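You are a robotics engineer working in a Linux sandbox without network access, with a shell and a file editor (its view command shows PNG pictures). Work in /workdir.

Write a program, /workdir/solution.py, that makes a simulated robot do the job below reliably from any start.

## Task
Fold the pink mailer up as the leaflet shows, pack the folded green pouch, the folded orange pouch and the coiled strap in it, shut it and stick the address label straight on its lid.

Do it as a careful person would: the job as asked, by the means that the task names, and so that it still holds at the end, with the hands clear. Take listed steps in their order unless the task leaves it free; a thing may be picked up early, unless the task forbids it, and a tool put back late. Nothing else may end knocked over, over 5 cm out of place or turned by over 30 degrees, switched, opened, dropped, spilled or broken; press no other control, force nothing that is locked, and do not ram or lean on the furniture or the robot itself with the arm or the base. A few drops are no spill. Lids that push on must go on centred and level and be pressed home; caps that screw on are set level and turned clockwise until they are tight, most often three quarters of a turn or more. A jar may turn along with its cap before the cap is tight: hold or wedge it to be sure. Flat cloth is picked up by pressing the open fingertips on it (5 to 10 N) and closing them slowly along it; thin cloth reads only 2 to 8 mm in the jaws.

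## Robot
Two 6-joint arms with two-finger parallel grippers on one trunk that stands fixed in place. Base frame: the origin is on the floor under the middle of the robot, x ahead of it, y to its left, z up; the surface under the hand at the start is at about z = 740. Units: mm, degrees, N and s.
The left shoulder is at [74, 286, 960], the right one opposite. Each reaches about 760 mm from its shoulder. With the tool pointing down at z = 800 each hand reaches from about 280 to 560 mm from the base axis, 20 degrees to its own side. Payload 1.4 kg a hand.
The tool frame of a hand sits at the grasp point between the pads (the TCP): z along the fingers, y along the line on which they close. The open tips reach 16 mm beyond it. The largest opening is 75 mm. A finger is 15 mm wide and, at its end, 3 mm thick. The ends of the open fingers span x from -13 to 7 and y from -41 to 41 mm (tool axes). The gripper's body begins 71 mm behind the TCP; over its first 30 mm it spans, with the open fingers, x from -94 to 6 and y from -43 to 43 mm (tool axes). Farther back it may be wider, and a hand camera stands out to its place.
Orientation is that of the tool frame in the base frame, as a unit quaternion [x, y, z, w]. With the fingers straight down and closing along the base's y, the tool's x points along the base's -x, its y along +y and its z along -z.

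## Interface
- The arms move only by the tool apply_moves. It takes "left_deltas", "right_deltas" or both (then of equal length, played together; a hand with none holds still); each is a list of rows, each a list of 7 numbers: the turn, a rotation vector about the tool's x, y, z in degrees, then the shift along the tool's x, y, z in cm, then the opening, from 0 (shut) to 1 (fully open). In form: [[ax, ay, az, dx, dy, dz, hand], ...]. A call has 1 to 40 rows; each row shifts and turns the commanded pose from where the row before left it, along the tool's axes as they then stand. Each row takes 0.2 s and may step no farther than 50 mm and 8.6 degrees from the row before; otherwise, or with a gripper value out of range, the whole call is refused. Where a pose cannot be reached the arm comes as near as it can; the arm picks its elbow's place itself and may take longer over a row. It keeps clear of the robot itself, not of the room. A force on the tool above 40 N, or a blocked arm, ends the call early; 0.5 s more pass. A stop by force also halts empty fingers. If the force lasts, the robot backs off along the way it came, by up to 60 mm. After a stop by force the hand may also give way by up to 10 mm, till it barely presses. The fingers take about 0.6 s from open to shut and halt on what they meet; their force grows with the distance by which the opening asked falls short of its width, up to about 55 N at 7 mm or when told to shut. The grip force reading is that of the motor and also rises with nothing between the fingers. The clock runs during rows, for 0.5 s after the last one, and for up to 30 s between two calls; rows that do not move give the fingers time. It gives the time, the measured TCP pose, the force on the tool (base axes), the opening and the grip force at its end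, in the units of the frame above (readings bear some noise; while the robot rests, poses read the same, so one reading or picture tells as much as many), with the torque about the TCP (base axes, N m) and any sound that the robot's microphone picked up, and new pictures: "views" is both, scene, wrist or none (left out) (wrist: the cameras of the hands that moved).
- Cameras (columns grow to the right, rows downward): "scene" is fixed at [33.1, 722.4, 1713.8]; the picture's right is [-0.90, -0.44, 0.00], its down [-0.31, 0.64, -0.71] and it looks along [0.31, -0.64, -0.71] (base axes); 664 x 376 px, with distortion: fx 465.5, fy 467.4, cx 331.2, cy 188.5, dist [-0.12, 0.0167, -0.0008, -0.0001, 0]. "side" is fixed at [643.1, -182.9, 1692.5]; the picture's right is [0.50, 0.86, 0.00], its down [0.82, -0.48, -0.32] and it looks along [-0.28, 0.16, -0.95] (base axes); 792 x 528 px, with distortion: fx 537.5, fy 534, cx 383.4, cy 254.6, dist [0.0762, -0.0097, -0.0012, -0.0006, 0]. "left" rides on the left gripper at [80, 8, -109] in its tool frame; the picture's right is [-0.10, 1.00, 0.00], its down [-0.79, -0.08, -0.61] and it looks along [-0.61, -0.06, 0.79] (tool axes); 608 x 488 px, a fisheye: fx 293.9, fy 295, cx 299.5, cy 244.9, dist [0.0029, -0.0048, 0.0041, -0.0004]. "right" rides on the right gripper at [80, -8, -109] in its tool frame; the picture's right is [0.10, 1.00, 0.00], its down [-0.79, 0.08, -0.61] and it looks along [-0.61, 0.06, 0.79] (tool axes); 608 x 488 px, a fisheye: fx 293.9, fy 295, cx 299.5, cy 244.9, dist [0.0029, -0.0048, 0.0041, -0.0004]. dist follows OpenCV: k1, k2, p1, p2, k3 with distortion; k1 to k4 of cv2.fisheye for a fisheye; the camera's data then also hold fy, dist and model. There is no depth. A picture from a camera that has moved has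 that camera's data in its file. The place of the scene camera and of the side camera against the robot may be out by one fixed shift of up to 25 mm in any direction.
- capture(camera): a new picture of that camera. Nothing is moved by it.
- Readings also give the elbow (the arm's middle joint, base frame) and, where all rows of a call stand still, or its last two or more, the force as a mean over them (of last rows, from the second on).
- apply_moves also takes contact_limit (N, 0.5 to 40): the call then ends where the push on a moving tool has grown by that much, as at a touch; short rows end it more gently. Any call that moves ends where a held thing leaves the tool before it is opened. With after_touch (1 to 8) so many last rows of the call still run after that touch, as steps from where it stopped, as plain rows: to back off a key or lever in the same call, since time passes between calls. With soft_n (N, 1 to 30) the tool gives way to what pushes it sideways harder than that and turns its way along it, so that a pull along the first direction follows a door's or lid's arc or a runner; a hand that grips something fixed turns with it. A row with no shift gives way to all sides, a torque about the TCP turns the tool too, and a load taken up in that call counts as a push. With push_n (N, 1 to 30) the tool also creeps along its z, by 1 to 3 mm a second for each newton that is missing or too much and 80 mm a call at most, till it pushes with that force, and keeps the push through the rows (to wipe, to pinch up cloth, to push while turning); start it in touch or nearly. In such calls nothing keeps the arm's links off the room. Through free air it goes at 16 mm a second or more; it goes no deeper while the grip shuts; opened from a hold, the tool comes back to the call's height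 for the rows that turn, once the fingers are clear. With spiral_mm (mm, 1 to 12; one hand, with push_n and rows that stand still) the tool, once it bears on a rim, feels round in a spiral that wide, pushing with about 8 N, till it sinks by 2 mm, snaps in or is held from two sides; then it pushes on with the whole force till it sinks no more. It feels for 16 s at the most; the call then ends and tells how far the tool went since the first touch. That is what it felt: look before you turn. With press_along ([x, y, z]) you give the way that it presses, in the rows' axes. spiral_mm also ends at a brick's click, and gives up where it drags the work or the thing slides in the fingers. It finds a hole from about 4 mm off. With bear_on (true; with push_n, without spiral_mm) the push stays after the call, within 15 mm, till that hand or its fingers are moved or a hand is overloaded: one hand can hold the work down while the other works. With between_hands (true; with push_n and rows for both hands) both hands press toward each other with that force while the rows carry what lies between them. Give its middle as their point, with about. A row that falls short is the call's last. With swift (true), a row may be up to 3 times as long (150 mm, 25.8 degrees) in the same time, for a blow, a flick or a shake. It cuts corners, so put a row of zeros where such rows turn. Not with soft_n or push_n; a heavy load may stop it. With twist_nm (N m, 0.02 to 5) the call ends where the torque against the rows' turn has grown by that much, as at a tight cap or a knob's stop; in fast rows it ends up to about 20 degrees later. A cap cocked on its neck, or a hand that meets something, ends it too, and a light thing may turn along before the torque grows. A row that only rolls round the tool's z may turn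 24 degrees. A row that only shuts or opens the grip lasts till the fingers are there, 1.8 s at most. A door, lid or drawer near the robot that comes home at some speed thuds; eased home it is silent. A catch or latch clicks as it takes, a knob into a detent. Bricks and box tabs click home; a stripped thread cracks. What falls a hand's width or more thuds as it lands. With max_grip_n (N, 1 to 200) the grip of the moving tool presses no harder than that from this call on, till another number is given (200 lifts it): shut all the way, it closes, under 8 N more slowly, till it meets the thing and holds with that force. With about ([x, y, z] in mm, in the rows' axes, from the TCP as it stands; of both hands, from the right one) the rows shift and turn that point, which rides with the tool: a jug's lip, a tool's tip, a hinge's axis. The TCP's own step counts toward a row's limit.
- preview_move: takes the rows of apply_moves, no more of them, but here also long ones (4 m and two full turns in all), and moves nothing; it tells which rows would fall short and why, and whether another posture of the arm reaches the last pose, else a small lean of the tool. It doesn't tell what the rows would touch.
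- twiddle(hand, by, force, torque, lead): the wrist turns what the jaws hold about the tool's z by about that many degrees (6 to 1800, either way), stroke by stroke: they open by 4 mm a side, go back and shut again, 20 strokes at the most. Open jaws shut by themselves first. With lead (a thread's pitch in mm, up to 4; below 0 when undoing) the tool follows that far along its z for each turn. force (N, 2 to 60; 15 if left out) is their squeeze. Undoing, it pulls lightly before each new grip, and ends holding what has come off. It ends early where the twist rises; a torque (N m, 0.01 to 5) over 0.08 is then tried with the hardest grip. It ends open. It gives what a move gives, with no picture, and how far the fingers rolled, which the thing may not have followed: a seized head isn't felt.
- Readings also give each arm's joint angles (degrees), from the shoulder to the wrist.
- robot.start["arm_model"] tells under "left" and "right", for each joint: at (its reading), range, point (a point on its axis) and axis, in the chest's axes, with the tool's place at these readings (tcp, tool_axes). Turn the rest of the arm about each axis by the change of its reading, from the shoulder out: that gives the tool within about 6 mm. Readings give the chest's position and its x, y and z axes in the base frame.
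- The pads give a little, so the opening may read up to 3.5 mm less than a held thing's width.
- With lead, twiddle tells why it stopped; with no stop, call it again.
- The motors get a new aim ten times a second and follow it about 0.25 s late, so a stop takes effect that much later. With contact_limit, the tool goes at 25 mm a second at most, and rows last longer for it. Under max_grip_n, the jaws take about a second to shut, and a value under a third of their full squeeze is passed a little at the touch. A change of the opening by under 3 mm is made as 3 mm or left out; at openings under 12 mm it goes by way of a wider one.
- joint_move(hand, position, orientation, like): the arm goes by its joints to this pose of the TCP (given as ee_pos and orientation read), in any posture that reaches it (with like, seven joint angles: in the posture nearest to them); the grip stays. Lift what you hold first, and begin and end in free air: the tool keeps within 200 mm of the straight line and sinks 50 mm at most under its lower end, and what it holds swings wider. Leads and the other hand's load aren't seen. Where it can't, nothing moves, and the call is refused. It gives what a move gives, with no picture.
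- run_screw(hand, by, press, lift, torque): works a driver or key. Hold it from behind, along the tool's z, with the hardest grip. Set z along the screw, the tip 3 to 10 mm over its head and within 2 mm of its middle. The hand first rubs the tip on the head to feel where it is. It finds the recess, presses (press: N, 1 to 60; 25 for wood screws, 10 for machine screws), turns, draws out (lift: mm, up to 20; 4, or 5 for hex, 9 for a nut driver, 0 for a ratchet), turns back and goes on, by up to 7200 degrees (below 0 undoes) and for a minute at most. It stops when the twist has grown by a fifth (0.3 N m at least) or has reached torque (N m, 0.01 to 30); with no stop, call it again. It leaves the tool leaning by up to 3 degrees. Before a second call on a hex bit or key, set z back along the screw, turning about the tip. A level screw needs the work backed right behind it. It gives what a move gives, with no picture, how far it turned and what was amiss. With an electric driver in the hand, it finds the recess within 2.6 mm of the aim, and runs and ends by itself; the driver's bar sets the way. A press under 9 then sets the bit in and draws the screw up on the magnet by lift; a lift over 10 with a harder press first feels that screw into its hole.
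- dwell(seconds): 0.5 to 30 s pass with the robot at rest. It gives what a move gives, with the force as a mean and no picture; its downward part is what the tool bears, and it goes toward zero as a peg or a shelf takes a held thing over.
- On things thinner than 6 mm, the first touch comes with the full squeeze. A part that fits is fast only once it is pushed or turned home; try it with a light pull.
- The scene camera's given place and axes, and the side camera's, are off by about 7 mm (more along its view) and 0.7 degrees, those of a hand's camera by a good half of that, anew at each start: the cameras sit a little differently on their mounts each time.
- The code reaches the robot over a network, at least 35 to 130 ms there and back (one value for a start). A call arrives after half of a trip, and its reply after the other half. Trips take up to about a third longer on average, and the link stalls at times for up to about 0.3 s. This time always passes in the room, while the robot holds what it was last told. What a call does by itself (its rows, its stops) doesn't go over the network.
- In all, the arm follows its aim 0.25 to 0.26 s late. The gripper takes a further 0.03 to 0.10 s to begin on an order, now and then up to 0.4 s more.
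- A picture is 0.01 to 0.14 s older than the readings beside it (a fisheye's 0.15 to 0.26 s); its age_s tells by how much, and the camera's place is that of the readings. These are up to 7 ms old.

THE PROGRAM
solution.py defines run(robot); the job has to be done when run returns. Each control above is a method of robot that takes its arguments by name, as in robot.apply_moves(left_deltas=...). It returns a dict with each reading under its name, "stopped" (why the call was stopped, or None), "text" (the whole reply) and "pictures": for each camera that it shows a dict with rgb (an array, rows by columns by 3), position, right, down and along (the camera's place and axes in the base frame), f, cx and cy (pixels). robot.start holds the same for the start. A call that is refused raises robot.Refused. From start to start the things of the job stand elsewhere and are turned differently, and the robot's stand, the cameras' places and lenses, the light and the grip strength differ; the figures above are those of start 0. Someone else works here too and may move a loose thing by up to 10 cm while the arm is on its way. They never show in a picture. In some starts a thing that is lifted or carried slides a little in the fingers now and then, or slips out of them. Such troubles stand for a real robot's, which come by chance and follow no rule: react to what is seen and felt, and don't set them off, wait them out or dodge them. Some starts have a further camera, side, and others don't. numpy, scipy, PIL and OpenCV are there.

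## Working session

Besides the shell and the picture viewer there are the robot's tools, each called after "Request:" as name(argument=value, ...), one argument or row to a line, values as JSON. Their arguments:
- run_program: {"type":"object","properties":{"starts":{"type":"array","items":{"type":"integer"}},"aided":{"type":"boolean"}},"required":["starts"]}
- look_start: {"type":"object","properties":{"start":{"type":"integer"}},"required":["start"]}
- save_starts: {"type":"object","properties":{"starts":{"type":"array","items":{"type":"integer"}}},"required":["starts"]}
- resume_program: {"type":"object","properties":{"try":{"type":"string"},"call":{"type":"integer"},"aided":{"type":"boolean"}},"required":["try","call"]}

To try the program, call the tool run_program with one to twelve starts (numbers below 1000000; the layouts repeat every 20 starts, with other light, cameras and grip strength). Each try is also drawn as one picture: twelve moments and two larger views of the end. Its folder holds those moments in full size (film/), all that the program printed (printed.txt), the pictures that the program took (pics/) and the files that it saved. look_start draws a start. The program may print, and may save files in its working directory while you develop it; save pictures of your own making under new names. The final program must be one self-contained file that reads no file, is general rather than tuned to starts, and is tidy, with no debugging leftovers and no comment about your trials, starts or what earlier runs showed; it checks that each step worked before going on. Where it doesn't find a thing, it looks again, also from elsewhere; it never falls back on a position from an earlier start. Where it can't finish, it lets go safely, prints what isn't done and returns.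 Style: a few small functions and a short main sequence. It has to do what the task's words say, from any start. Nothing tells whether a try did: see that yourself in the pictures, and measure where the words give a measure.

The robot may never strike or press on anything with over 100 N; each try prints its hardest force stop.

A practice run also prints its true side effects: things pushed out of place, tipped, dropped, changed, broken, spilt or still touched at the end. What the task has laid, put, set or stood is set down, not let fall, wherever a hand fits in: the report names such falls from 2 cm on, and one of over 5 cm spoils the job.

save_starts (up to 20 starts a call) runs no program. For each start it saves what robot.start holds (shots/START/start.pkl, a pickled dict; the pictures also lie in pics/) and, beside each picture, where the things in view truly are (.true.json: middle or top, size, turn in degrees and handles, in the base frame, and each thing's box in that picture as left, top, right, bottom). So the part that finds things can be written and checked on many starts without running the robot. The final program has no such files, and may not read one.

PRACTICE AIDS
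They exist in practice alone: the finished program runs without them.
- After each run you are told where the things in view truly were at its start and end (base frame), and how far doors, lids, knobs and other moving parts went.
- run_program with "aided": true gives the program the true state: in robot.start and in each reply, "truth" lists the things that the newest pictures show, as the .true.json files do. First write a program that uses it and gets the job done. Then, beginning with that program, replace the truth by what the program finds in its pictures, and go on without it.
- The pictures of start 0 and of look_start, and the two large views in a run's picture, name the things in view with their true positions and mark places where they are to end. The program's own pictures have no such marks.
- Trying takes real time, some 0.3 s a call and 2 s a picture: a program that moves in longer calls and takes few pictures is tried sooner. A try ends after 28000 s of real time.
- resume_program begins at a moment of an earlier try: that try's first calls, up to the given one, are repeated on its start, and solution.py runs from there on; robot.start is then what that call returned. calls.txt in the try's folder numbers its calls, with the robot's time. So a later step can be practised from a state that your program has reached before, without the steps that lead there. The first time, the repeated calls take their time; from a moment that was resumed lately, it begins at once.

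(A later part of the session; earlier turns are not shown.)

```bash
cd /workdir; ls; wc -l src/*.py
```

```text
dev
pics
runs
shots
solution.py
src
src_091
src_095
src_099
src_105
start0
tmp
   335 src/a_base.py
   278 src/b_vision.py
   368 src/c_job.py
   324 src/d_place.py
   255 src/devtail.py
   468 src/e_fold.py
    18 src/exp.py
   381 src/f_close.py
  2154 src/main.py
  4581 total
```

```bash
cd /workdir; cat src/e_fold.py
```

```text
# ---------------------------------------------------------------- holding the card

def hold(job, s, u, v, force=20, inward=8, forward=28, camera=NEAR):
    """Press the card down on the table with the shut fingertips."""
    def at(z, push=0):
        return job.way(s, (u, v, CARD + z), lean(inward, forward), camera, force=(0, 0, -push))
    job.travel(s, at(88))
    job.go(s, at(12))
    job.go(s, at(0), at(0, force), speed=30)


def release(job, s, height=88):
    job.go(s, unloaded(job.arms[s].goal), raised(job.arms[s].goal, height))


def grab(job, s):
    """Hold the tray down by its front wall."""
    def at(z, gap, push=0):
        return job.way(s, (56, -56.6, z), lean(40), OUT, gap, force=(0, 0, -push))
    job.travel(s, at(95, 30))
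    job.go(s, at(42, 30))
    job.go(s, *[at(42, 0)] * 4, max_grip_n=200)
    if not 0.8 < job.gap(s) < 8:
        raise Trouble("the front wall is not between the fingers")
    job.go(s, at(42, 0, 12))


def ungrab(job, s):
    way = unloaded(job.arms[s].goal)
    job.go(s, way, way._replace(gap=36), withdrawn(way, 50)._replace(gap=36))


def drag(job, box):
    """Slide the mailer by its front wall."""
    grab(job, LEFT)
    way = unloaded(job.arms[LEFT].goal)
    job.go(LEFT, way, way._replace(pose=box @ inv(job.box) @ way.pose), speed=50, spin=15)
    job.box = box
    ungrab(job, LEFT)
    job.rest(LEFT)
    job.look(RIGHT)


def straighten(job):
    """Turn the mailer back square to the robot, so that both arms keep their reach."""
    until(job, "straighten the mailer", lambda: abs(yaw_of(job.box) + 90) < 5.5, drag, job.stations[1])


def curl(job, s, point, toward, camera, tilt, force=23, span=71, forward=0):
    """Lift a flap's edge: one finger presses beside its crease, the other grips the edge and tilts up."""
    def at(z, angle, gap, push=0, draw=0):
        along = rot(toward, forward) @ (toward * polar(angle)[1] - Z * polar(angle)[0])
        return job.way(s, (*point, z), along, camera, gap, -push * Z - draw * toward, -toward,
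                       share=np.interp(angle, (-3.5, 2.5), (0.25, 1)))

    job.travel(s, at(70, -3.5, 75), max_grip_n=200)
    for start, end in ((-3.5, -0.5), (-4.5, -1.5), (-3.5, 0.5)):
        job.go(s, at(14, start, 75), max_grip_n=200)
        job.go(s, at(CARD, start, 75), at(CARD, start, 75, force), speed=30)
        job.go(s, *[at(CARD, a, span - 2, force, 2)._replace(gap=span - 14) for a in np.linspace(start, end, 14)], max_grip_n=6)
        gap = job.gap(s)
        if gap > span - 11.5:
            job.go(s, *[at(CARD, a, gap, force)._replace(gap=span - 19) for a in (2.5, tilt)], spin=18, max_grip_n=8)
            if job.gap(s) > span - 16:
                return
        job.go(s, raised(job.arms[s].goal, 0), raised(job.arms[s].goal, 14))
    raise Trouble("the fingers slid over the card's edge")


def uncurl(job, s):
    way = job.arms[s].goal._replace(gap=75)
    job.go(s, way._replace(load=way.load * 0.8), unloaded(way), raised(way, 60), max_grip_n=200)


def curl_side(job, s, tilt=33, forward=0):
    """Bend the end of a side up a little, so that a finger can get under it later."""
    near = np.clip(300 - job.box[0, 3], 0, 25)
    curl(job, s, (151, near - forward / 1.5), X, NEAR, tilt, forward=forward - near / 3)
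    job.wait(1.4, s)
    uncurl(job, s)
    job.done.add(("curl", s))
    job.angles["inner", s] = 10
    job.look(s)


# ---------------------------------------------------------------- front and back walls

def wall_point(end, angle, radius, off=0):
    """(v, z) of a point this far from a wall's crease, and off its outer face."""
    v, z = WALL_FOOT + radius * polar(angle) + off * polar(angle - 90)
    return end * v, z


def wall_force(end, angle, force):
    return 0, end * force * polar(angle + 90)[0], force * polar(angle + 90)[1]


def felt_angle(job, s, end):
    """A wall's angle, from the fingertip that presses on it."""
    _, v, z = job.tip(s)
    return np.degrees(np.arctan2(z - WALL_FOOT[1], end * v - WALL_FOOT[0])) % 360 - 2 * end


def press_over(job, s, end, at):
    """Press a wall far past upright, harder and harder, so that it springs back to upright."""
    name, angle = WALL[end], 138
    goal = 146 + 4 * sum((name, k) in job.done for k in range(3))
    for force in range(12, 30, 2):
        job.push(s, [at(angle + 2, force)] * 8, 20, 0)
        if job.lag(s) > 26:
            raise Trouble(f"the finger slid off the {name} wall")
        angle = min(felt_angle(job, s, end), 156)
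        if angle >= goal:
            break
    job.push(s, [at(angle, 9)], 40, 0)
    job.wait(2, s)
    job.done.add((name, (goal - 146) // 4))
    job.angles.update({name: 88, **{(name + " ear", side): -25 for side in job.arms}})
    if angle > 143:
        job.spans[name] = (70, 98)


def walls_unsure(job, end):
    return {WALL[end]: (82, 95) if job.spans[WALL[end]][0] else (0, 98), **{(WALL[end] + " ear", s): (-50, 10) for s in (RIGHT, LEFT)}}


def back_way(job, angle, u, radius, leaning, bearing, force=0, off=0, steep=0):
    return job.way(RIGHT, (u, *wall_point(BACK, angle, radius, off)), slant(leaning, bearing),
                   force=wall_force(BACK, angle + steep, force))


def under_lid(job, angle):
    """The finger under the tuck, lifting the back wall and the lid as one."""
    return back_way(job, angle, np.interp(angle, (5, 25), (55, 48)), 198 - max(0, angle - 60) / 3, 62, 30 - angle / 3.2,
                    min(angle / 15, 1.2), min(angle / 10, 5))


def beside_lid(job, angle):
    return [back_way(job, angle, u, radius, leaning, 30 - angle / 3.2, off=5) for u, radius, leaning in ((205, 150, 45), (150, 200, 62))]


def lift_back(job):
    """The left hand tips the back wall up by its ear; the right one gets under the tuck and lifts."""
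    job.travel(RIGHT, back_way(job, 35, 190, 150, 45, 30))
    job.go(RIGHT, back_way(job, 8, 125, 195, 60, 30))
    curl(job, LEFT, (110, 48), Y, OUT, 5, span=66)
    job.go(RIGHT, back_way(job, 2, 100, 198, 62, 30), back_way(job, 3, 56, 198, 62, 30), speed=60)
    uncurl(job, LEFT)
    hold(job, LEFT, 50, max(-35, max(245, job.table.edge + 35) - job.box[0, 3]), inward=25, forward=0, camera=OUT)
    job.go(RIGHT, *[under_lid(job, a) for a in range(5, 81, 5)], speed=100)
    job.wait(1)
    job.go(RIGHT, *[unloaded(under_lid(job, a)) for a in range(75, 24, -10)], *beside_lid(job, 28)[::-1], speed=120)
    release(job, LEFT)
    job.rest(LEFT)
    job.look(RIGHT, {"back": (0, 80)})


def bend_back(job):
    """Fold the back wall far over, with the left hand on the side that lies flat."""
    start, room = max(job.angles["back"] - 10, 10), job.box[0, 3] - 235
    near = np.clip(310 - place(job.box, (-152, -15, 0))[0], 0, 85)
    hold(job, LEFT, 152, near / 3 - 15, inward=30, forward=-near / 4)
    job.travel(RIGHT, beside_lid(job, start + 15)[0])
    job.go(RIGHT, beside_lid(job, start)[1], unloaded(under_lid(job, start)))
    job.go(RIGHT, *[under_lid(job, a) for a in np.arange(start + 5, 96, 5)], speed=100)

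    def over(angle, radius, leaning, off, steep=0):
        radius = max(48, min(radius, room / -polar(angle)[0]))
        return back_way(job, angle, 10, radius, leaning, 0, 250 / radius, off, steep)

    job.push(RIGHT, [over(105, 175, 55, 5), over(120, 150, 48, 5), over(135, 130, 42, 5)], 100, 0.6)
    job.push(RIGHT, [over(134, 100, 38, 4, 25), over(134, 70, 34, 3, 30), over(134, 45, 30, 3, 30)], 60, 0.6)
    press_over(job, RIGHT, BACK, lambda angle, force: back_way(job, angle, 10, 48, 30, 0, force, 2, 12))
    job.go(RIGHT, *[back_way(job, *step) for step in (
        (140, 10, 48, 30, 0, 5, 3), (125, 30, 50, 42, 0, 2, 7), (105, 50, 50, 52, 0, 1, 8), (80, 70, 50, 52, 0, 0, 10),
        (70, 120, 50, 52, 0, 0, 22), (70, 190, 80, 45, 10, 0, 22))], speed=80)
    release(job, LEFT)
    job.rest(LEFT)
    job.look(RIGHT, walls_unsure(job, BACK))


def shove(job, station):
    """Push the mailer forward by its back wall with both hands."""
    def both(*steps):
        forward = np.interp(job.box[0, 3], (260, 320), (20, 34))
        return {s: [job.way(s, (78, v, z), lean(24, forward), OUT, frame=box) for v, z, box in steps] for s in job.arms}
    job.move(both((15, 90, job.box), (30, 16, job.box)))
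    job.move(both(*[(56, 16, blend(job.box, station, t)) for t in np.linspace(0, 1, 4)]), 50)
    job.box = station
    job.move(both((25, 20, station), (10, 90, station)))
    job.rest(LEFT)
    job.look(RIGHT, {"back": (50, 110)})


def front_way(job, s, angle, force=0, radius=48, off=2.5, steep=0, u=78, inward=34):
    """A finger on the front wall; it pushes a little toward the middle, so that the mailer does not turn."""
    point = (u, *wall_point(FRONT, angle, radius, off))
    forward = min(np.interp(angle, (45, 90, 140), (33, 36, 26)), (place(job.box, point * np.array([s, 1, 1]))[0] - 205) / 2.4)
    push = wall_force(FRONT, angle + steep, force) - force * np.interp(angle, (105, 130), (0.3, 0)) * X
    return job.way(s, point, lean(np.interp(angle, (45, 90), (18, inward)), forward), OUT, force=push)


def under_front(job, angle, force=0, out=0, radius=None):
    """The left finger under the front wall's edge, with its tip on the wall once that is steep enough."""
    radius = radius or np.interp(angle, (20, 60), (53, 50))
    return front_way(job, LEFT, angle, force, radius + out, np.interp(angle, (20, 70), (12, 2.5)) + out / 3,
                     np.interp(angle, (20, 55, 70, 100), (37, 2, -5, 12)), np.interp(angle, (90, 120), (70, 78)), 32)


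def lift_front(job):
    """The right hand tips the mailer back by its lid, so that the left one can get under the front wall and lift it."""
    def on_lid(tipped, radius=215):
        return job.way(RIGHT, (12, *wall_point(BACK, job.angles["back"] - tipped, radius, -3)), lean(25, 40), OUT)

    def prop(out, z, press=0):
        way = under_front(job, 20, out=out, radius=46)
        return raised(way, z + 1)._replace(load=wrench(way.pose, -press * Z))

    job.travel(LEFT, prop(30, 90))
    job.go(LEFT, prop(30, 12))
    job.travel(RIGHT, on_lid(-16))
    job.go(RIGHT, on_lid(-5))
    job.go(RIGHT, on_lid(8, 206), on_lid(19, 196), speed=45)
    job.go(LEFT, prop(28, 4), prop(0, 4), prop(0, 0, 5), speed=40)
    job.go(RIGHT, on_lid(-5, 205), on_lid(-24, 190), speed=60)
    hold(job, RIGHT, 20, -2, 21, 26, 10, OUT)
    job.push(LEFT, [under_front(job, a, force) for a, force in ((20, 4.8), (32, 4.6), (44, 4.4), (56, 4.4))], 30, 0.7)
    job.push(LEFT, [under_front(job, a, 4.8) for a in (70, 82, 92)], 30, 0.7)
    job.push(LEFT, [under_front(job, 80, 2), under_front(job, 62), under_front(job, 45, out=16),
                    raised(under_front(job, 45, out=20), 65)], 60, 0.5)
    release(job, RIGHT)
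    job.rest(RIGHT)
    job.look(LEFT, {"front": (0, 80)})


def bend_front(job):
    """Fold the front wall far over, with the right hand on the base."""
    def at(*arguments, **options):
        return front_way(job, LEFT, *arguments, **options)
    start = min(job.angles["front"], 70)
    hold(job, RIGHT, 18, 28, 21, 31, 19, OUT)
    job.travel(LEFT, at(75, 0, 105, 14))
    job.go(LEFT, at(start + 5, 0, 85, 18), at(start, 0, 54, 16))
    job.push(LEFT, [under_front(job, a, min((a - start - 4) / 11, 5), radius=53) for a in np.linspace(start + 10, 135, 9)], share=0.7)
    press_over(job, LEFT, FRONT, lambda angle, force: at(angle, force, off=1.5, steep=15))
    job.go(LEFT, at(140, 5), at(120, 2), at(100), at(80), at(70), at(70, 0, 100, 10), speed=60)
    release(job, RIGHT)
    job.rest(RIGHT)
    job.look(LEFT, walls_unsure(job, FRONT))


def fold_walls(job):
    """Fold the back wall and the front wall up."""
    for s in job.arms:
        until(job, "curl a side", lambda: ("curl", s) in job.done, curl_side, s, tries=4)
    until(job, "lift the back wall", lambda: job.angles["back"] > 18, lift_back, tries=4)
    until(job, "fold the back wall", lambda: job.angles["back"] > 76, bend_back)
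    until(job, "move the mailer up", lambda: job.box[0, 3] > job.stations[1][0, 3] - 16, shove, job.stations[1])
    until(job, "lift the front wall", lambda: job.angles["front"] > 33, lift_front, tries=4)
    until(job, "fold the front wall", lambda: job.angles["front"] > 78, bend_front)


# ---------------------------------------------------------------- ears and sides

def fold_ear(job, s, end):
    name = (WALL[end] + " ear", s)
    wall = polar(min(job.angles[WALL[end]], 90) - 2)
    up, inward = np.r_[0, end * wall[0], wall[1]], np.r_[0, -end * wall[1], wall[0]]

    def at(angle, off=5, force=0, height=18, radius=None):
        c, n = polar(angle)
        radial, onward = c * X + n * inward, c * inward - n * X
        radius = radius or np.interp(angle, (-40, 10, 60, 95), (52, 38, 38, 38) if end == BACK else (52, 48, 48, 38))
        point = np.array([92.4, end * WALL_FOOT[0], WALL_FOOT[1]]) + height * up + radius * radial - off * onward
        if end == BACK:
            return job.way(s, point, slant(48, np.interp(angle, (-30, 0, 70, 150), (10, 15, 45, 80))), force=force * onward)
        return job.way(s, point - np.interp(angle, (110, 150), (5, 0)) * onward,
                       slant(np.interp(angle, (-25, 15), (38, 46)), np.interp(angle, (30, 55, 90), (30, 18, -2))), OUT, force=force * onward)

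    start = np.clip(job.angles[name] - 4, -48, -15)
    high, low = (90, 70) if end == BACK else (50, 50)
    job.travel(s, at(start, 14, height=95, radius=high))
    job.go(s, at(start, 16, height=30, radius=low), at(start, 16))
    for angles in (np.linspace(start, 65, 10), np.linspace(75, 150, 9)):
        job.go(s, *[at(a, 5, min(1.6, (a - start) / 15)) for a in angles], speed=70)
        if job.lag(s) > 22:
            raise Trouble(f"the {name[0]} is stuck")
    job.wait(2, s)
    job.go(s, *[at(a) for a in (130, 105, 85, 65)], at(55, 15, height=80, radius=65), speed=90)
    job.angles[name] = 86
    job.done.add(name)


def ears_in(job, s):
    return all((wall + " ear", s) in job.done and job.angles[wall + " ear", s] > 45 for wall in WALL.values())


def fold_ears(job, s):
    job.look(s, {(wall + " ear", s): (-50, 90) for wall in WALL.values()})
    hold(job, -s, 38, -16, inward=6, forward=20)
    for end in (BACK, FRONT):
        if job.angles[WALL[end] + " ear", s] < 45 or (WALL[end] + " ear", s) not in job.done:
            fold_ear(job, s, end)
    release(job, -s)
    job.rest(-s)
    job.look(s, {(wall + " ear", s): (-50, 90) for wall in WALL.values()})


def true_up_walls(job, s):
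    """Push the back and the front wall to upright again; their creases keep them there."""
    def back(angle, off=9, u=121, radius=125, force=0):
        return job.way(s, (u, *wall_point(BACK, angle, radius, off)), slant(58, 9), force=wall_force(BACK, angle, force))

    def front(angle, force, radius, off):
        return front_way(job, s, angle, force, radius, off, u=70, inward=20)

    if job.angles["back"] < 88:
        start = job.angles["back"] - 5
        job.travel(s, back(100, 0, 195, 145))
        job.go(s, back(start, 12, 180), back(start, 12))
        if job.lag(s) > 15:
            raise Trouble("the finger did not get behind the lid")
        job.go(s, back(start + 6), back(94, force=0.5), speed=60)
        job.go(s, back(84), back(82, 12, 180), back(100, 0, 195, 145))
    job.travel(s, front(62, 0, 135, 10))
    job.go(s, front(62, 0, 45, 10))
    job.go(s, front(92, 1, 45, 2), speed=40)
    job.go(s, front(78, 0, 45, 10), front(78, 0, 135, 10))
    job.angles.update(back=89, front=88)


def side_names(s):
    return [(name, s) for name in ("outer", "top", "inner")]


def side_point(outer, inner, radius, off):
    """(u, z) of a point on a side's inner wall, this far from its crease and off its lower face."""
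    return (95.7, 1.4) + 61.1 * polar(outer) + 6.8 * polar((outer + inner) / 2) + radius * polar(inner) + off * polar(inner - 90)


def prop_side(job, s):
    """Lift a side by its curled end with the pad of one finger, so that it stays half way up."""
    def at(outer, inner, grip=0, force=0, out=0, up=0):
        u, z = side_point(outer, inner, 59, 1.4)
        push = force * polar(inner + 90) - grip * polar(inner)
        return job.way(s, (u + out, -5, z + up), lean(20, 30), NEAR, 45, (push[0], 0, push[1]), X,
                       np.interp(inner, (8, 25, 70), (6, 9, 17)))
    hold(job, -s, 16, -3, inward=13, forward=29)
    job.travel(s, at(0, 8, out=9, up=90))
    job.go(s, at(0, 8, out=9, up=15))
    job.go(s, at(0, 8, out=9), at(0, 8), at(0, 8, 3.5), speed=25)
    job.go(s, *[at(a, b, np.interp(a, (6, 28), (3.5, 0)), min(1.2, a / 5))
                for a, b in ((2, 12), (6, 20), (12, 30), (20, 42), (30, 54), (42, 67))], speed=25)
    job.go(s, *[at(a, a + 26, 0, 1.6) for a in (55, 68, 82)], speed=50)
    job.go(s, at(60, 78), at(42, 58), at(42, 58, out=8, up=45), speed=80)
    release(job, -s)
    job.rest(-s)
    job.look(s, dict(zip(side_names(s), ((0, 60), (0, 10), (0, 30)))))
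    if job.angles["outer", s] < 10 and job.angles["top", s] + job.angles["inner", s] < 12:
        curl_side(job, s, 25, 30)


def straddle(job, s, point, inward, forward, gap, force, pad):
    """Open fingers astride a side, with one fingertip at (u, z) and pushing with (u, z) newtons."""
    R = rot(Y, inward)
    return job.way(s, np.insert(point, 1, 28), R @ rot(X, forward) @ -Z, R @ NEAR, gap, np.insert(force, 1, 0), pad)


def rolling(job, s, angle, radius, inward, forward, force=2.5, steep=0):
    """One finger turns the inner wall in while the other backs the outer wall."""
    point = (95.7, 62.5) + 6.8 * polar(min(angle - 20, 175)) + radius * polar(angle) + 1.4 * polar(angle - 90)
    gap = min(75, (np.interp(angle, (140, 180), (104, 98.5)) - point[0]) / polar(inward)[0])
    return straddle(job, s, point, inward, forward, gap, force * polar(angle + 90 + steep), -X)


def raise_side(job, s):
    """Push a propped side on till its outer wall stands, then bend its top over by a push close to the crease."""
    def at(outer, inner, force=0, off=3):
        u, z = side_point(outer, inner, 40, off)
        return job.way(s, (u, 28, z), slant(56, 15 + outer / 3.5), force=force * np.insert(polar(inner + 90), 1, 0))
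    outer, _, inner = np.cumsum([job.angles[name] for name in side_names(s)])
    job.travel(s, raised(at(outer, inner, off=55), 85))
    job.go(s, at(outer, inner, off=30), at(outer, inner, off=12))
    job.go(s, *[at(a, b, force) for a, b, force in np.linspace((outer, inner, 1), (90, 112, 2), 6)], speed=60)
    for radius in (6, 10, 14, 19):
        job.push(s, [rolling(job, s, 112, 27, 52, 34, 1.6, 20), rolling(job, s, 112, radius, 50, 34, 1.4, 20)], 25, 1, 25)
        job.catch_up([s], Z, 2.5)
        job.push(s, [rolling(job, s, 120, radius, 49, 34, 7, -8), rolling(job, s, 135, radius, 48, 35, 11, -12)], 25, 1, 25)
        job.push(s, [rolling(job, s, 160, radius + 1, 45, 37, 11, -14)], 25, 1, 25)
        job.push(s, [rolling(job, s, 190, 12, 42, 39, 9, -5)], 25, 1, 25)
        job.push(s, [rolling(job, s, 190, 24, 38, 41, 3)], 25, 1, 25)
        if job.behind(s)[0] < 15:
            job.push(s, [rolling(job, s, 190, 38, 33, 43)], 25, 1, 25)
            return
        job.push(s, [rolling(job, s, 135, radius, 48, 35, 2), rolling(job, s, 112, 30, 52, 34, 1.5, -30)], 25, 1, 25)
    raise Trouble("the side's top does not bend over")


def raise_again(job, s):
    """Stand up a side that has been rolled over and has sprung back, with the inner finger above it."""
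    def at(outer, force=0, off=1.5):
        return straddle(job, s, (95.7, 1.4) + 46 * polar(outer) + off * polar(outer - 90), 55, 32, 62, force * polar(outer + 90), X)
    job.travel(s, raised(at(45, off=35), 90))
    job.go(s, at(45, off=35), at(42, off=8))
    job.push(s, [at(a, force) for a, force in ((50, 0), (65, 1), (80, 2), (90, 2.5))], 40, 1, 25)
    job.push(s, [rolling(job, s, 185, 38, 33, 43)], 40, 1, 25)


def seat_side(job, s):
    """Pinch the rolled side, which brings its tabs over their slots, and press them home with the palm."""
    def at(z, gap, push=0):
        way = job.way(s, (97.5 - max(gap, 9) / 2, 30, z), lean(0, 47), gap=gap)
        return way._replace(load=wrench(way.pose, -push * Z, np.array([6, 0, -71])))

    clicks, holder = job.clicks, job.arms[-s].goal
    job.push(s, [rolling(job, s, *step) for step in ((205, 41, 24, 45), (220, 45, 12, 47), (236, 48, 3, 47))] + [at(18, 36, 1)], 30, 0, 20)
    job.done.add(("rolled", s))
    job.go(-s, holder._replace(load=wrench(holder.pose, -8 * Z)))
    if job.tip(s)[2] < 34:
        job.go(s, *[at(18, gap) for gap in (32, 28, 24, 20, 16, 0, 0, 0)], speed=20)
    if 5 < job.gap(s) < 11.5:
        job.go(s, at(16, 0, 3), at(13, 0, 14), speed=15)
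        for push in (15, 20, 25, 28):
            job.go(s, *[at(13, 0, push)] * 4, max_grip_n=9)
            if job.clicks > clicks + 1:
                break
        push = min(push - 5, 18)
        job.go(s, at(13, 0, push), *[at(13, 14, push)] * 3, at(18, 30), max_grip_n=9)
    job.go(s, *[at(18, 30)] * 2, raised(at(18, 30), 75), max_grip_n=200)


def roll_side(job, s):
    """Fold a side up, roll it over the ears and click its tabs into their slots."""
    chain, again = side_names(s), ("rolled", s) in job.done
    until(job, "lift a side", lambda: again or job.angles["outer", s] > 28, prop_side, s, tries=4)
    hold(job, -s, 44, -16, inward=7, forward=20)
    if again:
        raise_again(job, s)
    else:
        true_up_walls(job, s)
        raise_side(job, s)
    job.angles.update(zip(chain, (50, 48, 64)))
    clicks = job.clicks
    try:
        seat_side(job, s)
    finally:
        if job.clicks > clicks:
            locked = chain + [(wall + " ear", s) for wall in WALL.values()]
            job.angles.update(dict.fromkeys(locked, 90), back=88, front=88)
            job.fixed.update(locked)
    release(job, -s)
    job.rest(-s)
    job.look(s, {} if chain[0] in job.fixed else {chain[0]: (40, 90)})


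def fold_sides(job):
    """Turn the four ears in, then fold both sides up and roll them over."""
    for s in (RIGHT, LEFT):
        straighten(job)
        until(job, "fold the ears in", lambda: ears_in(job, s), fold_ears, s)
    for s in (LEFT, RIGHT):
        straighten(job)
        until(job, "roll a side over", lambda: ("inner", s) in job.fixed, roll_side, s, tries=4)
    job.fixed.update(WALL.values())
    job.angles.update(back=90, front=90)
    job.done.add("tray")
```

```bash
cd /workdir; cat src/f_close.py
```

```text
# ---------------------------------------------------------------- the lid

def lid_frame(lid):
    return hinge(np.r_[0, LID_HINGE], X, lid)


def lid_point(lid, radius, off=0):
    """(v, z) of a point on the lid, this far from its hinge and off its outer face."""
    return LID_HINGE + radius * polar(lid + 90) + off * polar(lid)


def tuck_point(lid, tuck, radius, off):
    return lid_point(lid, LID_LENGTH) + radius * polar(lid + tuck + 90) + off * polar(lid + tuck)


def wing_way(job, s, angle, off, radius=39, force=0, height=54, bearing=None):
    """Shut fingertips this far from a wing's crease and off its outer face."""
    c, n = polar(angle)
    radial, onward = np.array([c, -n, 0]), np.array([-n, -c, 0])
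    point = np.r_[85, LID_HINGE] + height * Z + radius * radial - off * onward
    along = slant(np.interp(angle, (0, 150), (52, 56)), bearing or np.interp(angle, (-20, 0, 70, 160), (0, 8, 45, 85)))
    return job.way(s, place(lid_frame(job.angles["lid"] + c * min(force, 2.8) * 4), point), along, force=force * onward)


def fold_wing(job, s):
    """Fold a wing far over, then ease it outward, so that the tuck can be bent down past it."""
    def at(*arguments, **options):
        return wing_way(job, s, *arguments, **options)

    grab(job, -s)
    job.travel(s, at(90, 90, 60))
    job.go(s, at(0, 26, 95), at(0, 24))
    job.push(s, [at(a, 5, force=min(np.interp(a, (120, 165), (2.8, 3.5)), a / 8)) for a in np.linspace(0, 165, 17)], 70)
    if job.lag(s) > 30:
        raise Trouble("the wing is stuck")
    job.wait(2.5, s)
    job.push(s, [at(a, 5, bearing=85) for a in (135, 110)] + [at(90, 8, bearing=75), at(90, 8, 72, bearing=85)], 90, 1.2)
    job.go(s, at(90, -25, 72, bearing=88), at(90, -25, bearing=88))
    job.go(s, at(90, 3, bearing=88), speed=40)
    job.go(s, at(90, -8, bearing=88), at(90, -8, 80, bearing=80), at(60, 30, 85))
    job.angles["wing", s] = 80
    job.done.add(("wing", s))
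    ungrab(job, -s)
    job.rest(-s)
    job.look(s, {("wing", s): (0, 110), "lid": (-25, 25)})


def close_wings(job):
    """Ease both wings inward at once, so that they clear the side walls."""
    def both(*offs):
        return {s: [wing_way(job, s, 90, off, 38, height=76, bearing=15) for off in offs] for s in job.arms}

    for s, (way,) in both(65).items():
        job.travel(s, way)
    job.move(both(25))
    job.move(both(-4, -4, -4), 30)
    job.move(both(65))
    for s in job.arms:
        job.angles["wing", s] = 94
        job.rest(s)


def crease_tuck(job):
    """Pinch the tuck and turn it about its crease."""
    def at(tuck, lid, gap=0, moment=0, back=0):
        frame = lid_frame(job.angles["lid"] + lid) @ hinge(np.array([0, 56.6, 171.9]), X, tuck)
        way = job.way(RIGHT, place(frame, (58, 56.6, 203.9 + back)), frame[:3, :3] @ lean(20), OUT, gap, (0, moment / 0.11, 0))
        lever = (place(job.box @ frame, (58, 56.6, 171.9)) - place(way.pose, TIP)) / 1000
        return way._replace(load=way.load + np.r_[0, 0, 0, job.box[:3, 0] * moment + np.cross(lever, way.load[:3])])
    grab(job, LEFT)
    job.travel(RIGHT, job.way(RIGHT, (150, -20, 250), lean(20, 35), OUT, 60))
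    job.go(RIGHT, at(45, -15, 60, back=75), at(25, -3, 60, back=45), at(20, 0, 60))
    job.go(RIGHT, *[at(20, 0)] * 5, max_grip_n=15)
    if job.gap(RIGHT) > 0.8:
        job.push(RIGHT, [at(tuck, lid, moment=0.19) for tuck, lid in ((40, -3), (65, -8), (88, -16), (108, -26))], 100, 1, 30)
        job.wait(2)
        job.push(RIGHT, [at(85, -10, moment=0.08), at(65, -3), at(65, -3, 40), at(65, -3, 40, back=45)], 100, 1, 30)
    else:
        job.go(RIGHT, at(20, 0, 60), at(25, -3, 60, back=45), at(45, -15, 60, back=75))
    job.go(RIGHT, job.way(RIGHT, (140, -50, 230), lean(25, 35), OUT), max_grip_n=200)
    ungrab(job, LEFT)
    job.rest(LEFT)
    job.look(RIGHT, {"tuck": (0, 110), "lid": (-25, 25)})


def nose(job, lid, tuck, force, forward, off=2.5, radius=12, u=10, inward=18, gap=30, tilt=0):
    """The fingertip nearer the robot on the tuck's outer face."""
    R = rot(X, forward)
    return job.way(RIGHT, (u, *tuck_point(lid, tuck, radius, off)), R @ lean(inward), R @ OUT, gap,
                   -force * np.r_[0, polar(tilt)[::-1]], -Y)


def felt_tuck(job, radius):
    """The tuck's angle, from how near to the lid's hinge the fingertip on it has come."""
    angles = np.arange(60, 175)
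    reach = [np.linalg.norm(tuck_point(0, a, radius, 3.5) - LID_HINGE) for a in angles]
    return angles[np.argmin(np.abs(reach - np.linalg.norm(job.tip(RIGHT)[1:] - LID_HINGE)))]


def bend_tuck(job):
    """Press the tuck far over, harder and harder, so that it springs back to square with the lid."""
    def at(lid, tuck, force, off=3.5, radius=40):
        lid += lean_back
        return nose(job, lid, tuck, force, np.interp(lid + tuck, (60, 150), (25, 62)), off, radius, 35, 22, 0, max(90 - lid - tuck, -22))
    start, lean_back = job.angles["tuck"], job.angles["lid"] + 4
    grab(job, LEFT)
    job.travel(RIGHT, job.way(RIGHT, (140, -40, 235), lean(25, 35), OUT))
    job.go(RIGHT, at(-4, start, 0, 30, 50), at(-4, start, 0, 12))
    job.push(RIGHT, [at(np.interp(a, (58, 80, 100, 150), (-4, 5, 3, -10)), a, min(4.6, (a - start) * 0.09))
                     for a in np.linspace(start, 150, 11)])
    for force in np.arange(5.5, 12):
        job.push(RIGHT, [at(-10, 152, force)] * 4)
        if felt_tuck(job, 40) > 146:
            break
    if felt_tuck(job, 40) > 128:
        job.done.add("tuck")
    job.wait(1.5)
    job.push(RIGHT, [at(-6, 130, 1), at(-4, 105, 0), at(-4, 85, 0), at(-4, 80, 0, 20)], 70)
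    job.go(RIGHT, job.way(RIGHT, (140, -40, 215), lean(25, 35), OUT))
    ungrab(job, LEFT)
    job.rest(LEFT)
    job.look(RIGHT, {"tuck": (30, 120), "lid": (-25, 25)})


def tip_lid(job):
    """Press on the tuck, farther out if need be, till the upright lid starts to come forward."""
    lid, tuck = job.angles["lid"], job.angles["tuck"]
    job.travel(RIGHT, job.way(RIGHT, (130, -10, 215), lean(20, 22), OUT, 30))
    for radius in (13.5, 20, 26):
        job.go(RIGHT, nose(job, lid, tuck, 0, 22, 18, radius))
        job.go(RIGHT, nose(job, lid, tuck, 0, 22, radius=radius), *[
            nose(job, angle, tuck + bend, force, forward, radius=radius, tilt=tilt) for angle, bend, force, forward, tilt in (
                (lid + 3, 4, 5, 21, 14), (max(10, lid + 8), 10, 5, 17, 10), (max(20, lid + 10), 8, 4.3, 11, 3))], speed=30)
        if job.behind(RIGHT) @ (Y + Z) < 3:
            return
        job.go(RIGHT, nose(job, lid + 6, tuck, 0, 20, 8, radius), speed=30)
    raise Trouble("the lid does not come forward")


def lower_lid(job):
    """Lower the lid with one finger on it and one on the tuck, steer the tuck inside, and press the lid home."""
    rest, tuck = job.angles["lid"], job.angles["tuck"]

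    def wedge(lid, tuck, on_lid, on_tuck, force, off=2.5):
        a, b = lid_point(lid, LID_LENGTH - on_lid, off), tuck_point(lid, tuck, on_tuck, off)
        R = rot(X, np.degrees(np.arctan2(*(a - b)[::-1])))
        return job.way(RIGHT, (10, *(a + b) / 2), R @ lean(18), R @ OUT, np.linalg.norm(a - b),
                       (0, 0, -force * np.clip((lid - rest) / 40, 0, 1)))

    def top(lid, force, forward=-5, off=2.5):
        return job.way(RIGHT, (10, *lid_point(lid, LID_LENGTH - 30, off)), rot(X, forward) @ lean(18), OUT, 50, (0, 0, -force), Y)

    def follow(speed, *ways):
        job.go(RIGHT, *ways, speed=speed)
        if job.lag(RIGHT) > 18:
            raise Trouble("the lid is caught")

    if rest < 25:
        tip_lid(job)
        follow(40, nose(job, max(30, rest + 12), tuck + 5, 3.2, 5), wedge(42, tuck + 3, 20, 20, 2.4), wedge(50, tuck + 3, 20, 20, 2))
        expected = job.box
        job.angles.update(lid=42, tuck=105)
        with contextlib.suppress(Trouble):
            job.look(LEFT, {"lid": (20, 70), "tuck": (80, 130)})
        if apart(expected, job.box)[0] < 14:
            job.box = expected
    else:
        way = wedge(min(rest, 70), tuck, 34, 30, 0, 6)
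        job.travel(RIGHT, withdrawn(way, 60))
        job.go(RIGHT, way, speed=60)
    if rest < 62:
        follow(30, wedge(50, tuck, 34, 34, 1, 4), wedge(50, tuck, 36, 36, 1.5))
        follow(30, wedge(52, 105, 36, 36, 1.8), wedge(54, 118, 36, 36, 1.8))
        follow(30, wedge(62, 118, 35, 33, 2.2), wedge(69, 114, 35, 29, 2.2))
    follow(20, wedge(72, 112, 35, 28, 3.2), wedge(77, 106, 33, 21, 3.4))
    force = 3.2 * np.clip((85 - rest) / 40, 0, 1)
    follow(20, top(77, force, 20), top(78, force, 0))
    follow(20, top(84, 3.5), top(90, 4))
    job.go(RIGHT, top(90, 14), speed=30)
    job.wait(3)
    job.go(RIGHT, top(90, 0), top(90, 0, off=75))
    job.angles.update(lid=90, tuck=90)
    job.look(RIGHT, {"lid": (0, 92), "tuck": (30, 120)})


def shut_lid(job):
    """Fold the wings and the tuck in, as far as they need it, and lower the lid."""
    if job.angles["lid"] < 25:
        for s in (LEFT, RIGHT):
            until(job, "fold a wing", lambda: ("wing", s) in job.done and job.angles["wing", s] > 50, fold_wing, s)
        until(job, "move the tray up", lambda: job.box[0, 3] > 402, drag, flat(422, job.box[1, 3], -90))
        until(job, "crease the tuck", lambda: job.angles["tuck"] > 35, crease_tuck)
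        until(job, "fold the tuck", lambda: "tuck" in job.done and job.angles["tuck"] > 64, bend_tuck)
    if job.angles["lid"] < 58:
        close_wings(job)
    lower_lid(job)


def close_mailer(job):
    until(job, "shut the lid", lambda: job.angles["lid"] > 85, shut_lid, tries=4)
    job.angles.update({"lid": 90, "tuck": 90, ("wing", RIGHT): 90, ("wing", LEFT): 90})
    job.fixed.update(CREASES)


# ---------------------------------------------------------------- the label

LABEL_PLACE = flat(19, 0, 0, 0)
LID_TOP = 63.0
Pinch = namedtuple("Pinch", "camera pitch turn")


def label_way(job, frame, pinch, v, z, gap=0):
    """The left hand at the near end of a label, one finger over it and one under."""
    R = rot(X, -pinch.pitch) @ rot(Z, pinch.turn)
    return job.way(LEFT, (0, v, z), R @ Y, R @ (pinch.camera * X), gap, frame=frame)


def press_way(job, u, v, z, force=0, box=None):
    return job.way(RIGHT, (u, v, z), lean(35, -5), OUT, force=(0, 0, -force), frame=box)


def plan_label(job):
    """A pinch that reaches the label on its feeder, and a pose of the mailer in which it reaches the lid."""
    left, right = job.arms[LEFT], job.arms[RIGHT]
    pinches = [Pinch(*p) for p in block((1, -1), (32, 37, 42), (0, 10, -10, 20, -20))]
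    pinches = [p for p in pinches if all(left.reaches(label_way(job, job.things["label"], p, v, z), 4) for v, z in ((-29, 75), (-50, 100)))]
    moves = block((0, 20, 40, 60, 80), (0, -8, -16, -24, -32, -40, 8, 16))

    def cost(option):
        pinch, (ahead, turn) = option
        return (pinch.pitch - 32) / 4 + abs(pinch.turn) / 4 + ahead / 30 + abs(turn) / 8 + (ahead > 0 or turn != 0)

    for pinch, (ahead, turn) in sorted(itertools.product(pinches, moves), key=cost):
        box = job.box @ flat(0, ahead + abs(turn) * 1.2, turn, 0)
        if (job.table.intrusion([(-110, 130, -60, 80)], box) == 0 and right.reaches(press_way(job, 25, 35, LID_TOP, box=box), 6)
                and all(left.reaches(label_way(job, box @ LABEL_PLACE, pinch, v, z), 7) for v, z in ((-15, 115), (-27, 68), (-50, 72)))):
            return pinch, box
    raise Trouble("the label cannot be brought to the lid")


def push_mailer(job):
    """Push the shut mailer by its front wall with both hands, to where the label can be laid on it."""
    box = plan_label(job)[1]

    def both(*steps):
        return {s: [job.way(s, (78, v, z), lean(24, 18), OUT, frame=frame) for v, z, frame in steps] for s in job.arms}

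    job.move(both((-78, 105, job.box), (-76, 28, job.box)))
    job.move(both(*[(-60, 28, blend(job.box, box, t)) for t in np.linspace(0, 1, 4)], (-57, 28, box)), 50, 15)
    job.box = box
    job.move(both((-76, 30, box), (-78, 105, box)))
    job.rest(LEFT)
    job.look(RIGHT)


def see_label(job):
    """Measure the label on its feeder from close above."""
    for _ in range(3):
        label = job.things["label"]
        toward = (job.arms[LEFT].points[0] - label[:3, 3]) * (1, 1, 0)
        ways = (job.way(LEFT, (back, 0, 165), lean(leaning), OUT, 75, frame=flat(*label[:2, 3], np.degrees(np.arctan2(toward[1], toward[0])) + 180 + turn))
                for turn in (0, -35, -70) for leaning, back in ((10, 10), (25, 55), (40, 100)))
        way = next((way for way in ways if job.arms[LEFT].reaches(way, 6)), None)
        if way:
            job.travel(LEFT, way, max_grip_n=200)
            score, job.things["label"] = find_exactly("label", [job.view(LEFT)], label, 130)
            if score > 0.4 and apart(label, job.things["label"])[0] < 40:
                return
        if not way or score < 0.4:
            locate(job, "label")
    raise Trouble("the label is not seen clearly")


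def take_label(job, pinch):
    """Pinch the end that hangs over the feeder and peel the label off."""
    def at(v, z, gap=0):
        return label_way(job, job.things["label"], pinch, v, z, gap)
    job.travel(LEFT, at(-45, 140, 24))
    job.go(LEFT, at(-52, 82, 24))
    job.go(LEFT, at(-45, 76, 24), at(-29, 75, 24), speed=40)
    job.go(LEFT, *[at(-29, 75)] * 5, max_grip_n=30)
    job.go(LEFT, at(-31, 90), at(-35, 115), speed=20)
    job.go(LEFT, at(-35, 150), speed=40)


def above_label(job, pinch, u):
    return job.way(RIGHT, (u, 60, 162 + 2.5 * (pinch.pitch - 32)), lean(0, 20), gap=75)


def label_in_hand(job, pinch):
    """How the label hangs in the fingers over the lid, seen by the other hand, against how it should."""
    job.go(RIGHT, above_label(job, pinch, 19))
    frame = job.box @ LABEL_PLACE @ pose(rot(X, -pinch.pitch - 4), (0, -15, 125)) @ flat(0, 29, 0, -LOOKS["label"].height)
    score, seen = find("label", [job.view(RIGHT)], frame, 24, 1, np.arange(-30, 31, 1), 1)
    job.go(RIGHT, above_label(job, pinch, 170))
    if score < 0.3:
        raise Trouble("the label is not in the fingers")
    return inv(frame) @ seen


def stick_label(job):
    """Lay the label on the lid far end first, hold it there while the fingers let go, and press it on."""
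    see_label(job)
    pinch, _ = plan_label(job)
    take_label(job, pinch)
    frame = job.box @ LABEL_PLACE

    def at(v, z, gap=0):
        return label_way(job, frame, pinch, v, z, gap)

    job.travel(RIGHT, above_label(job, pinch, 170))
    job.travel(LEFT, at(-15, 150))
    job.go(LEFT, at(-15, 125))
    slip = label_in_hand(job, pinch)
    frame = frame @ inv(flat(slip[0, 3], np.clip(slip[1, 3], -6, 6), yaw_of(slip), 0))
    job.travel(RIGHT, press_way(job, 130, 40, 110))
    job.go(LEFT, at(-15, 108), speed=60)
    job.go(LEFT, at(-15, 101 + (pinch.pitch - 32)), at(-21, 88), at(-26, 76), at(-27, 68), speed=20)
    job.done.add("label laid")
    job.go(RIGHT, press_way(job, 25, 25, 90), press_way(job, 25, 25, 70))
    job.go(RIGHT, press_way(job, 25, 25, 61), press_way(job, 25, 25, 61, 8), speed=30)
    job.go(LEFT, at(-26, 70, 8), at(-25, 72, 12), at(-25, 72, 12), at(-52, 72, 12), speed=20)
    job.go(LEFT, at(-45, 125, 12))
    job.rest(LEFT)
    for u, v in ((0, 30), (38, 30), (19, 0), (0, -30), (38, -30)):
        job.go(RIGHT, raised(job.arms[RIGHT].goal, 0), raised(job.arms[RIGHT].goal, 12), press_way(job, u, v, 72),
               press_way(job, u, v, 62), press_way(job, u, v, 61, 7), speed=45)
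    release(job, RIGHT, 70)
    job.look(RIGHT)


def label_is_on(job):
    """Whether the label is seen lying straight on the lid."""
    if "label laid" not in job.done:
        return False
    job.travel(RIGHT, job.way(RIGHT, (50, 0, 140), lean(15), OUT, 75))
    plane = job.box @ LABEL_PLACE @ pose(p=(0, 0, LID_TOP - LOOKS["label"].height))
    score, seen = find("label", [job.view(RIGHT)], plane, 30, 1.5, np.arange(-30, 31, 1.5), 1)
    job.rest(RIGHT)
    if score < 0.3 or abs(yaw_of(inv(plane) @ seen)) > 10:
        raise Trouble("the label does not lie straight on the lid")
    return True


def label_mailer(job):
    """Stick the address label on the lid."""
    until(job, "bring the mailer within reach", lambda: apart(plan_label(job)[1], job.box)[0] < 1, push_mailer)
    until(job, "stick the label on", lambda: label_is_on(job), stick_label)


def check_lid(job):
    """Shut the lid again if it has come open."""
    job.fixed -= {"lid", "tuck"}
    job.look(RIGHT, {"lid": (0, 92), "tuck": (30, 120)})
    close_mailer(job)


def pack(job):
    """Pack the green pouch, the orange pouch and the strap."""
    for name in ITEMS:
        until(job, f"pack the {name}", lambda: name in job.done, pack_item, name, tries=4)


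STAGES = (survey, make_room, fold_walls, fold_sides, pack, close_mailer, label_mailer, check_lid)


def run(robot):
    cv2.setNumThreads(1)
    job, left = Job(robot), list(STAGES)
    try:
        while left:
            left[0](job)
            left.pop(0)
        print("The mailer is folded, packed, shut and labelled.")
    except Trouble as trouble:
        print(f"Stopped: {trouble}. Not done: {', '.join(stage.__name__.replace('_', ' ') for stage in left)}.")
        try:
            job.let_go()
        except Trouble as further:
            print(f"The hands could not be drawn back fully: {further}.")
```

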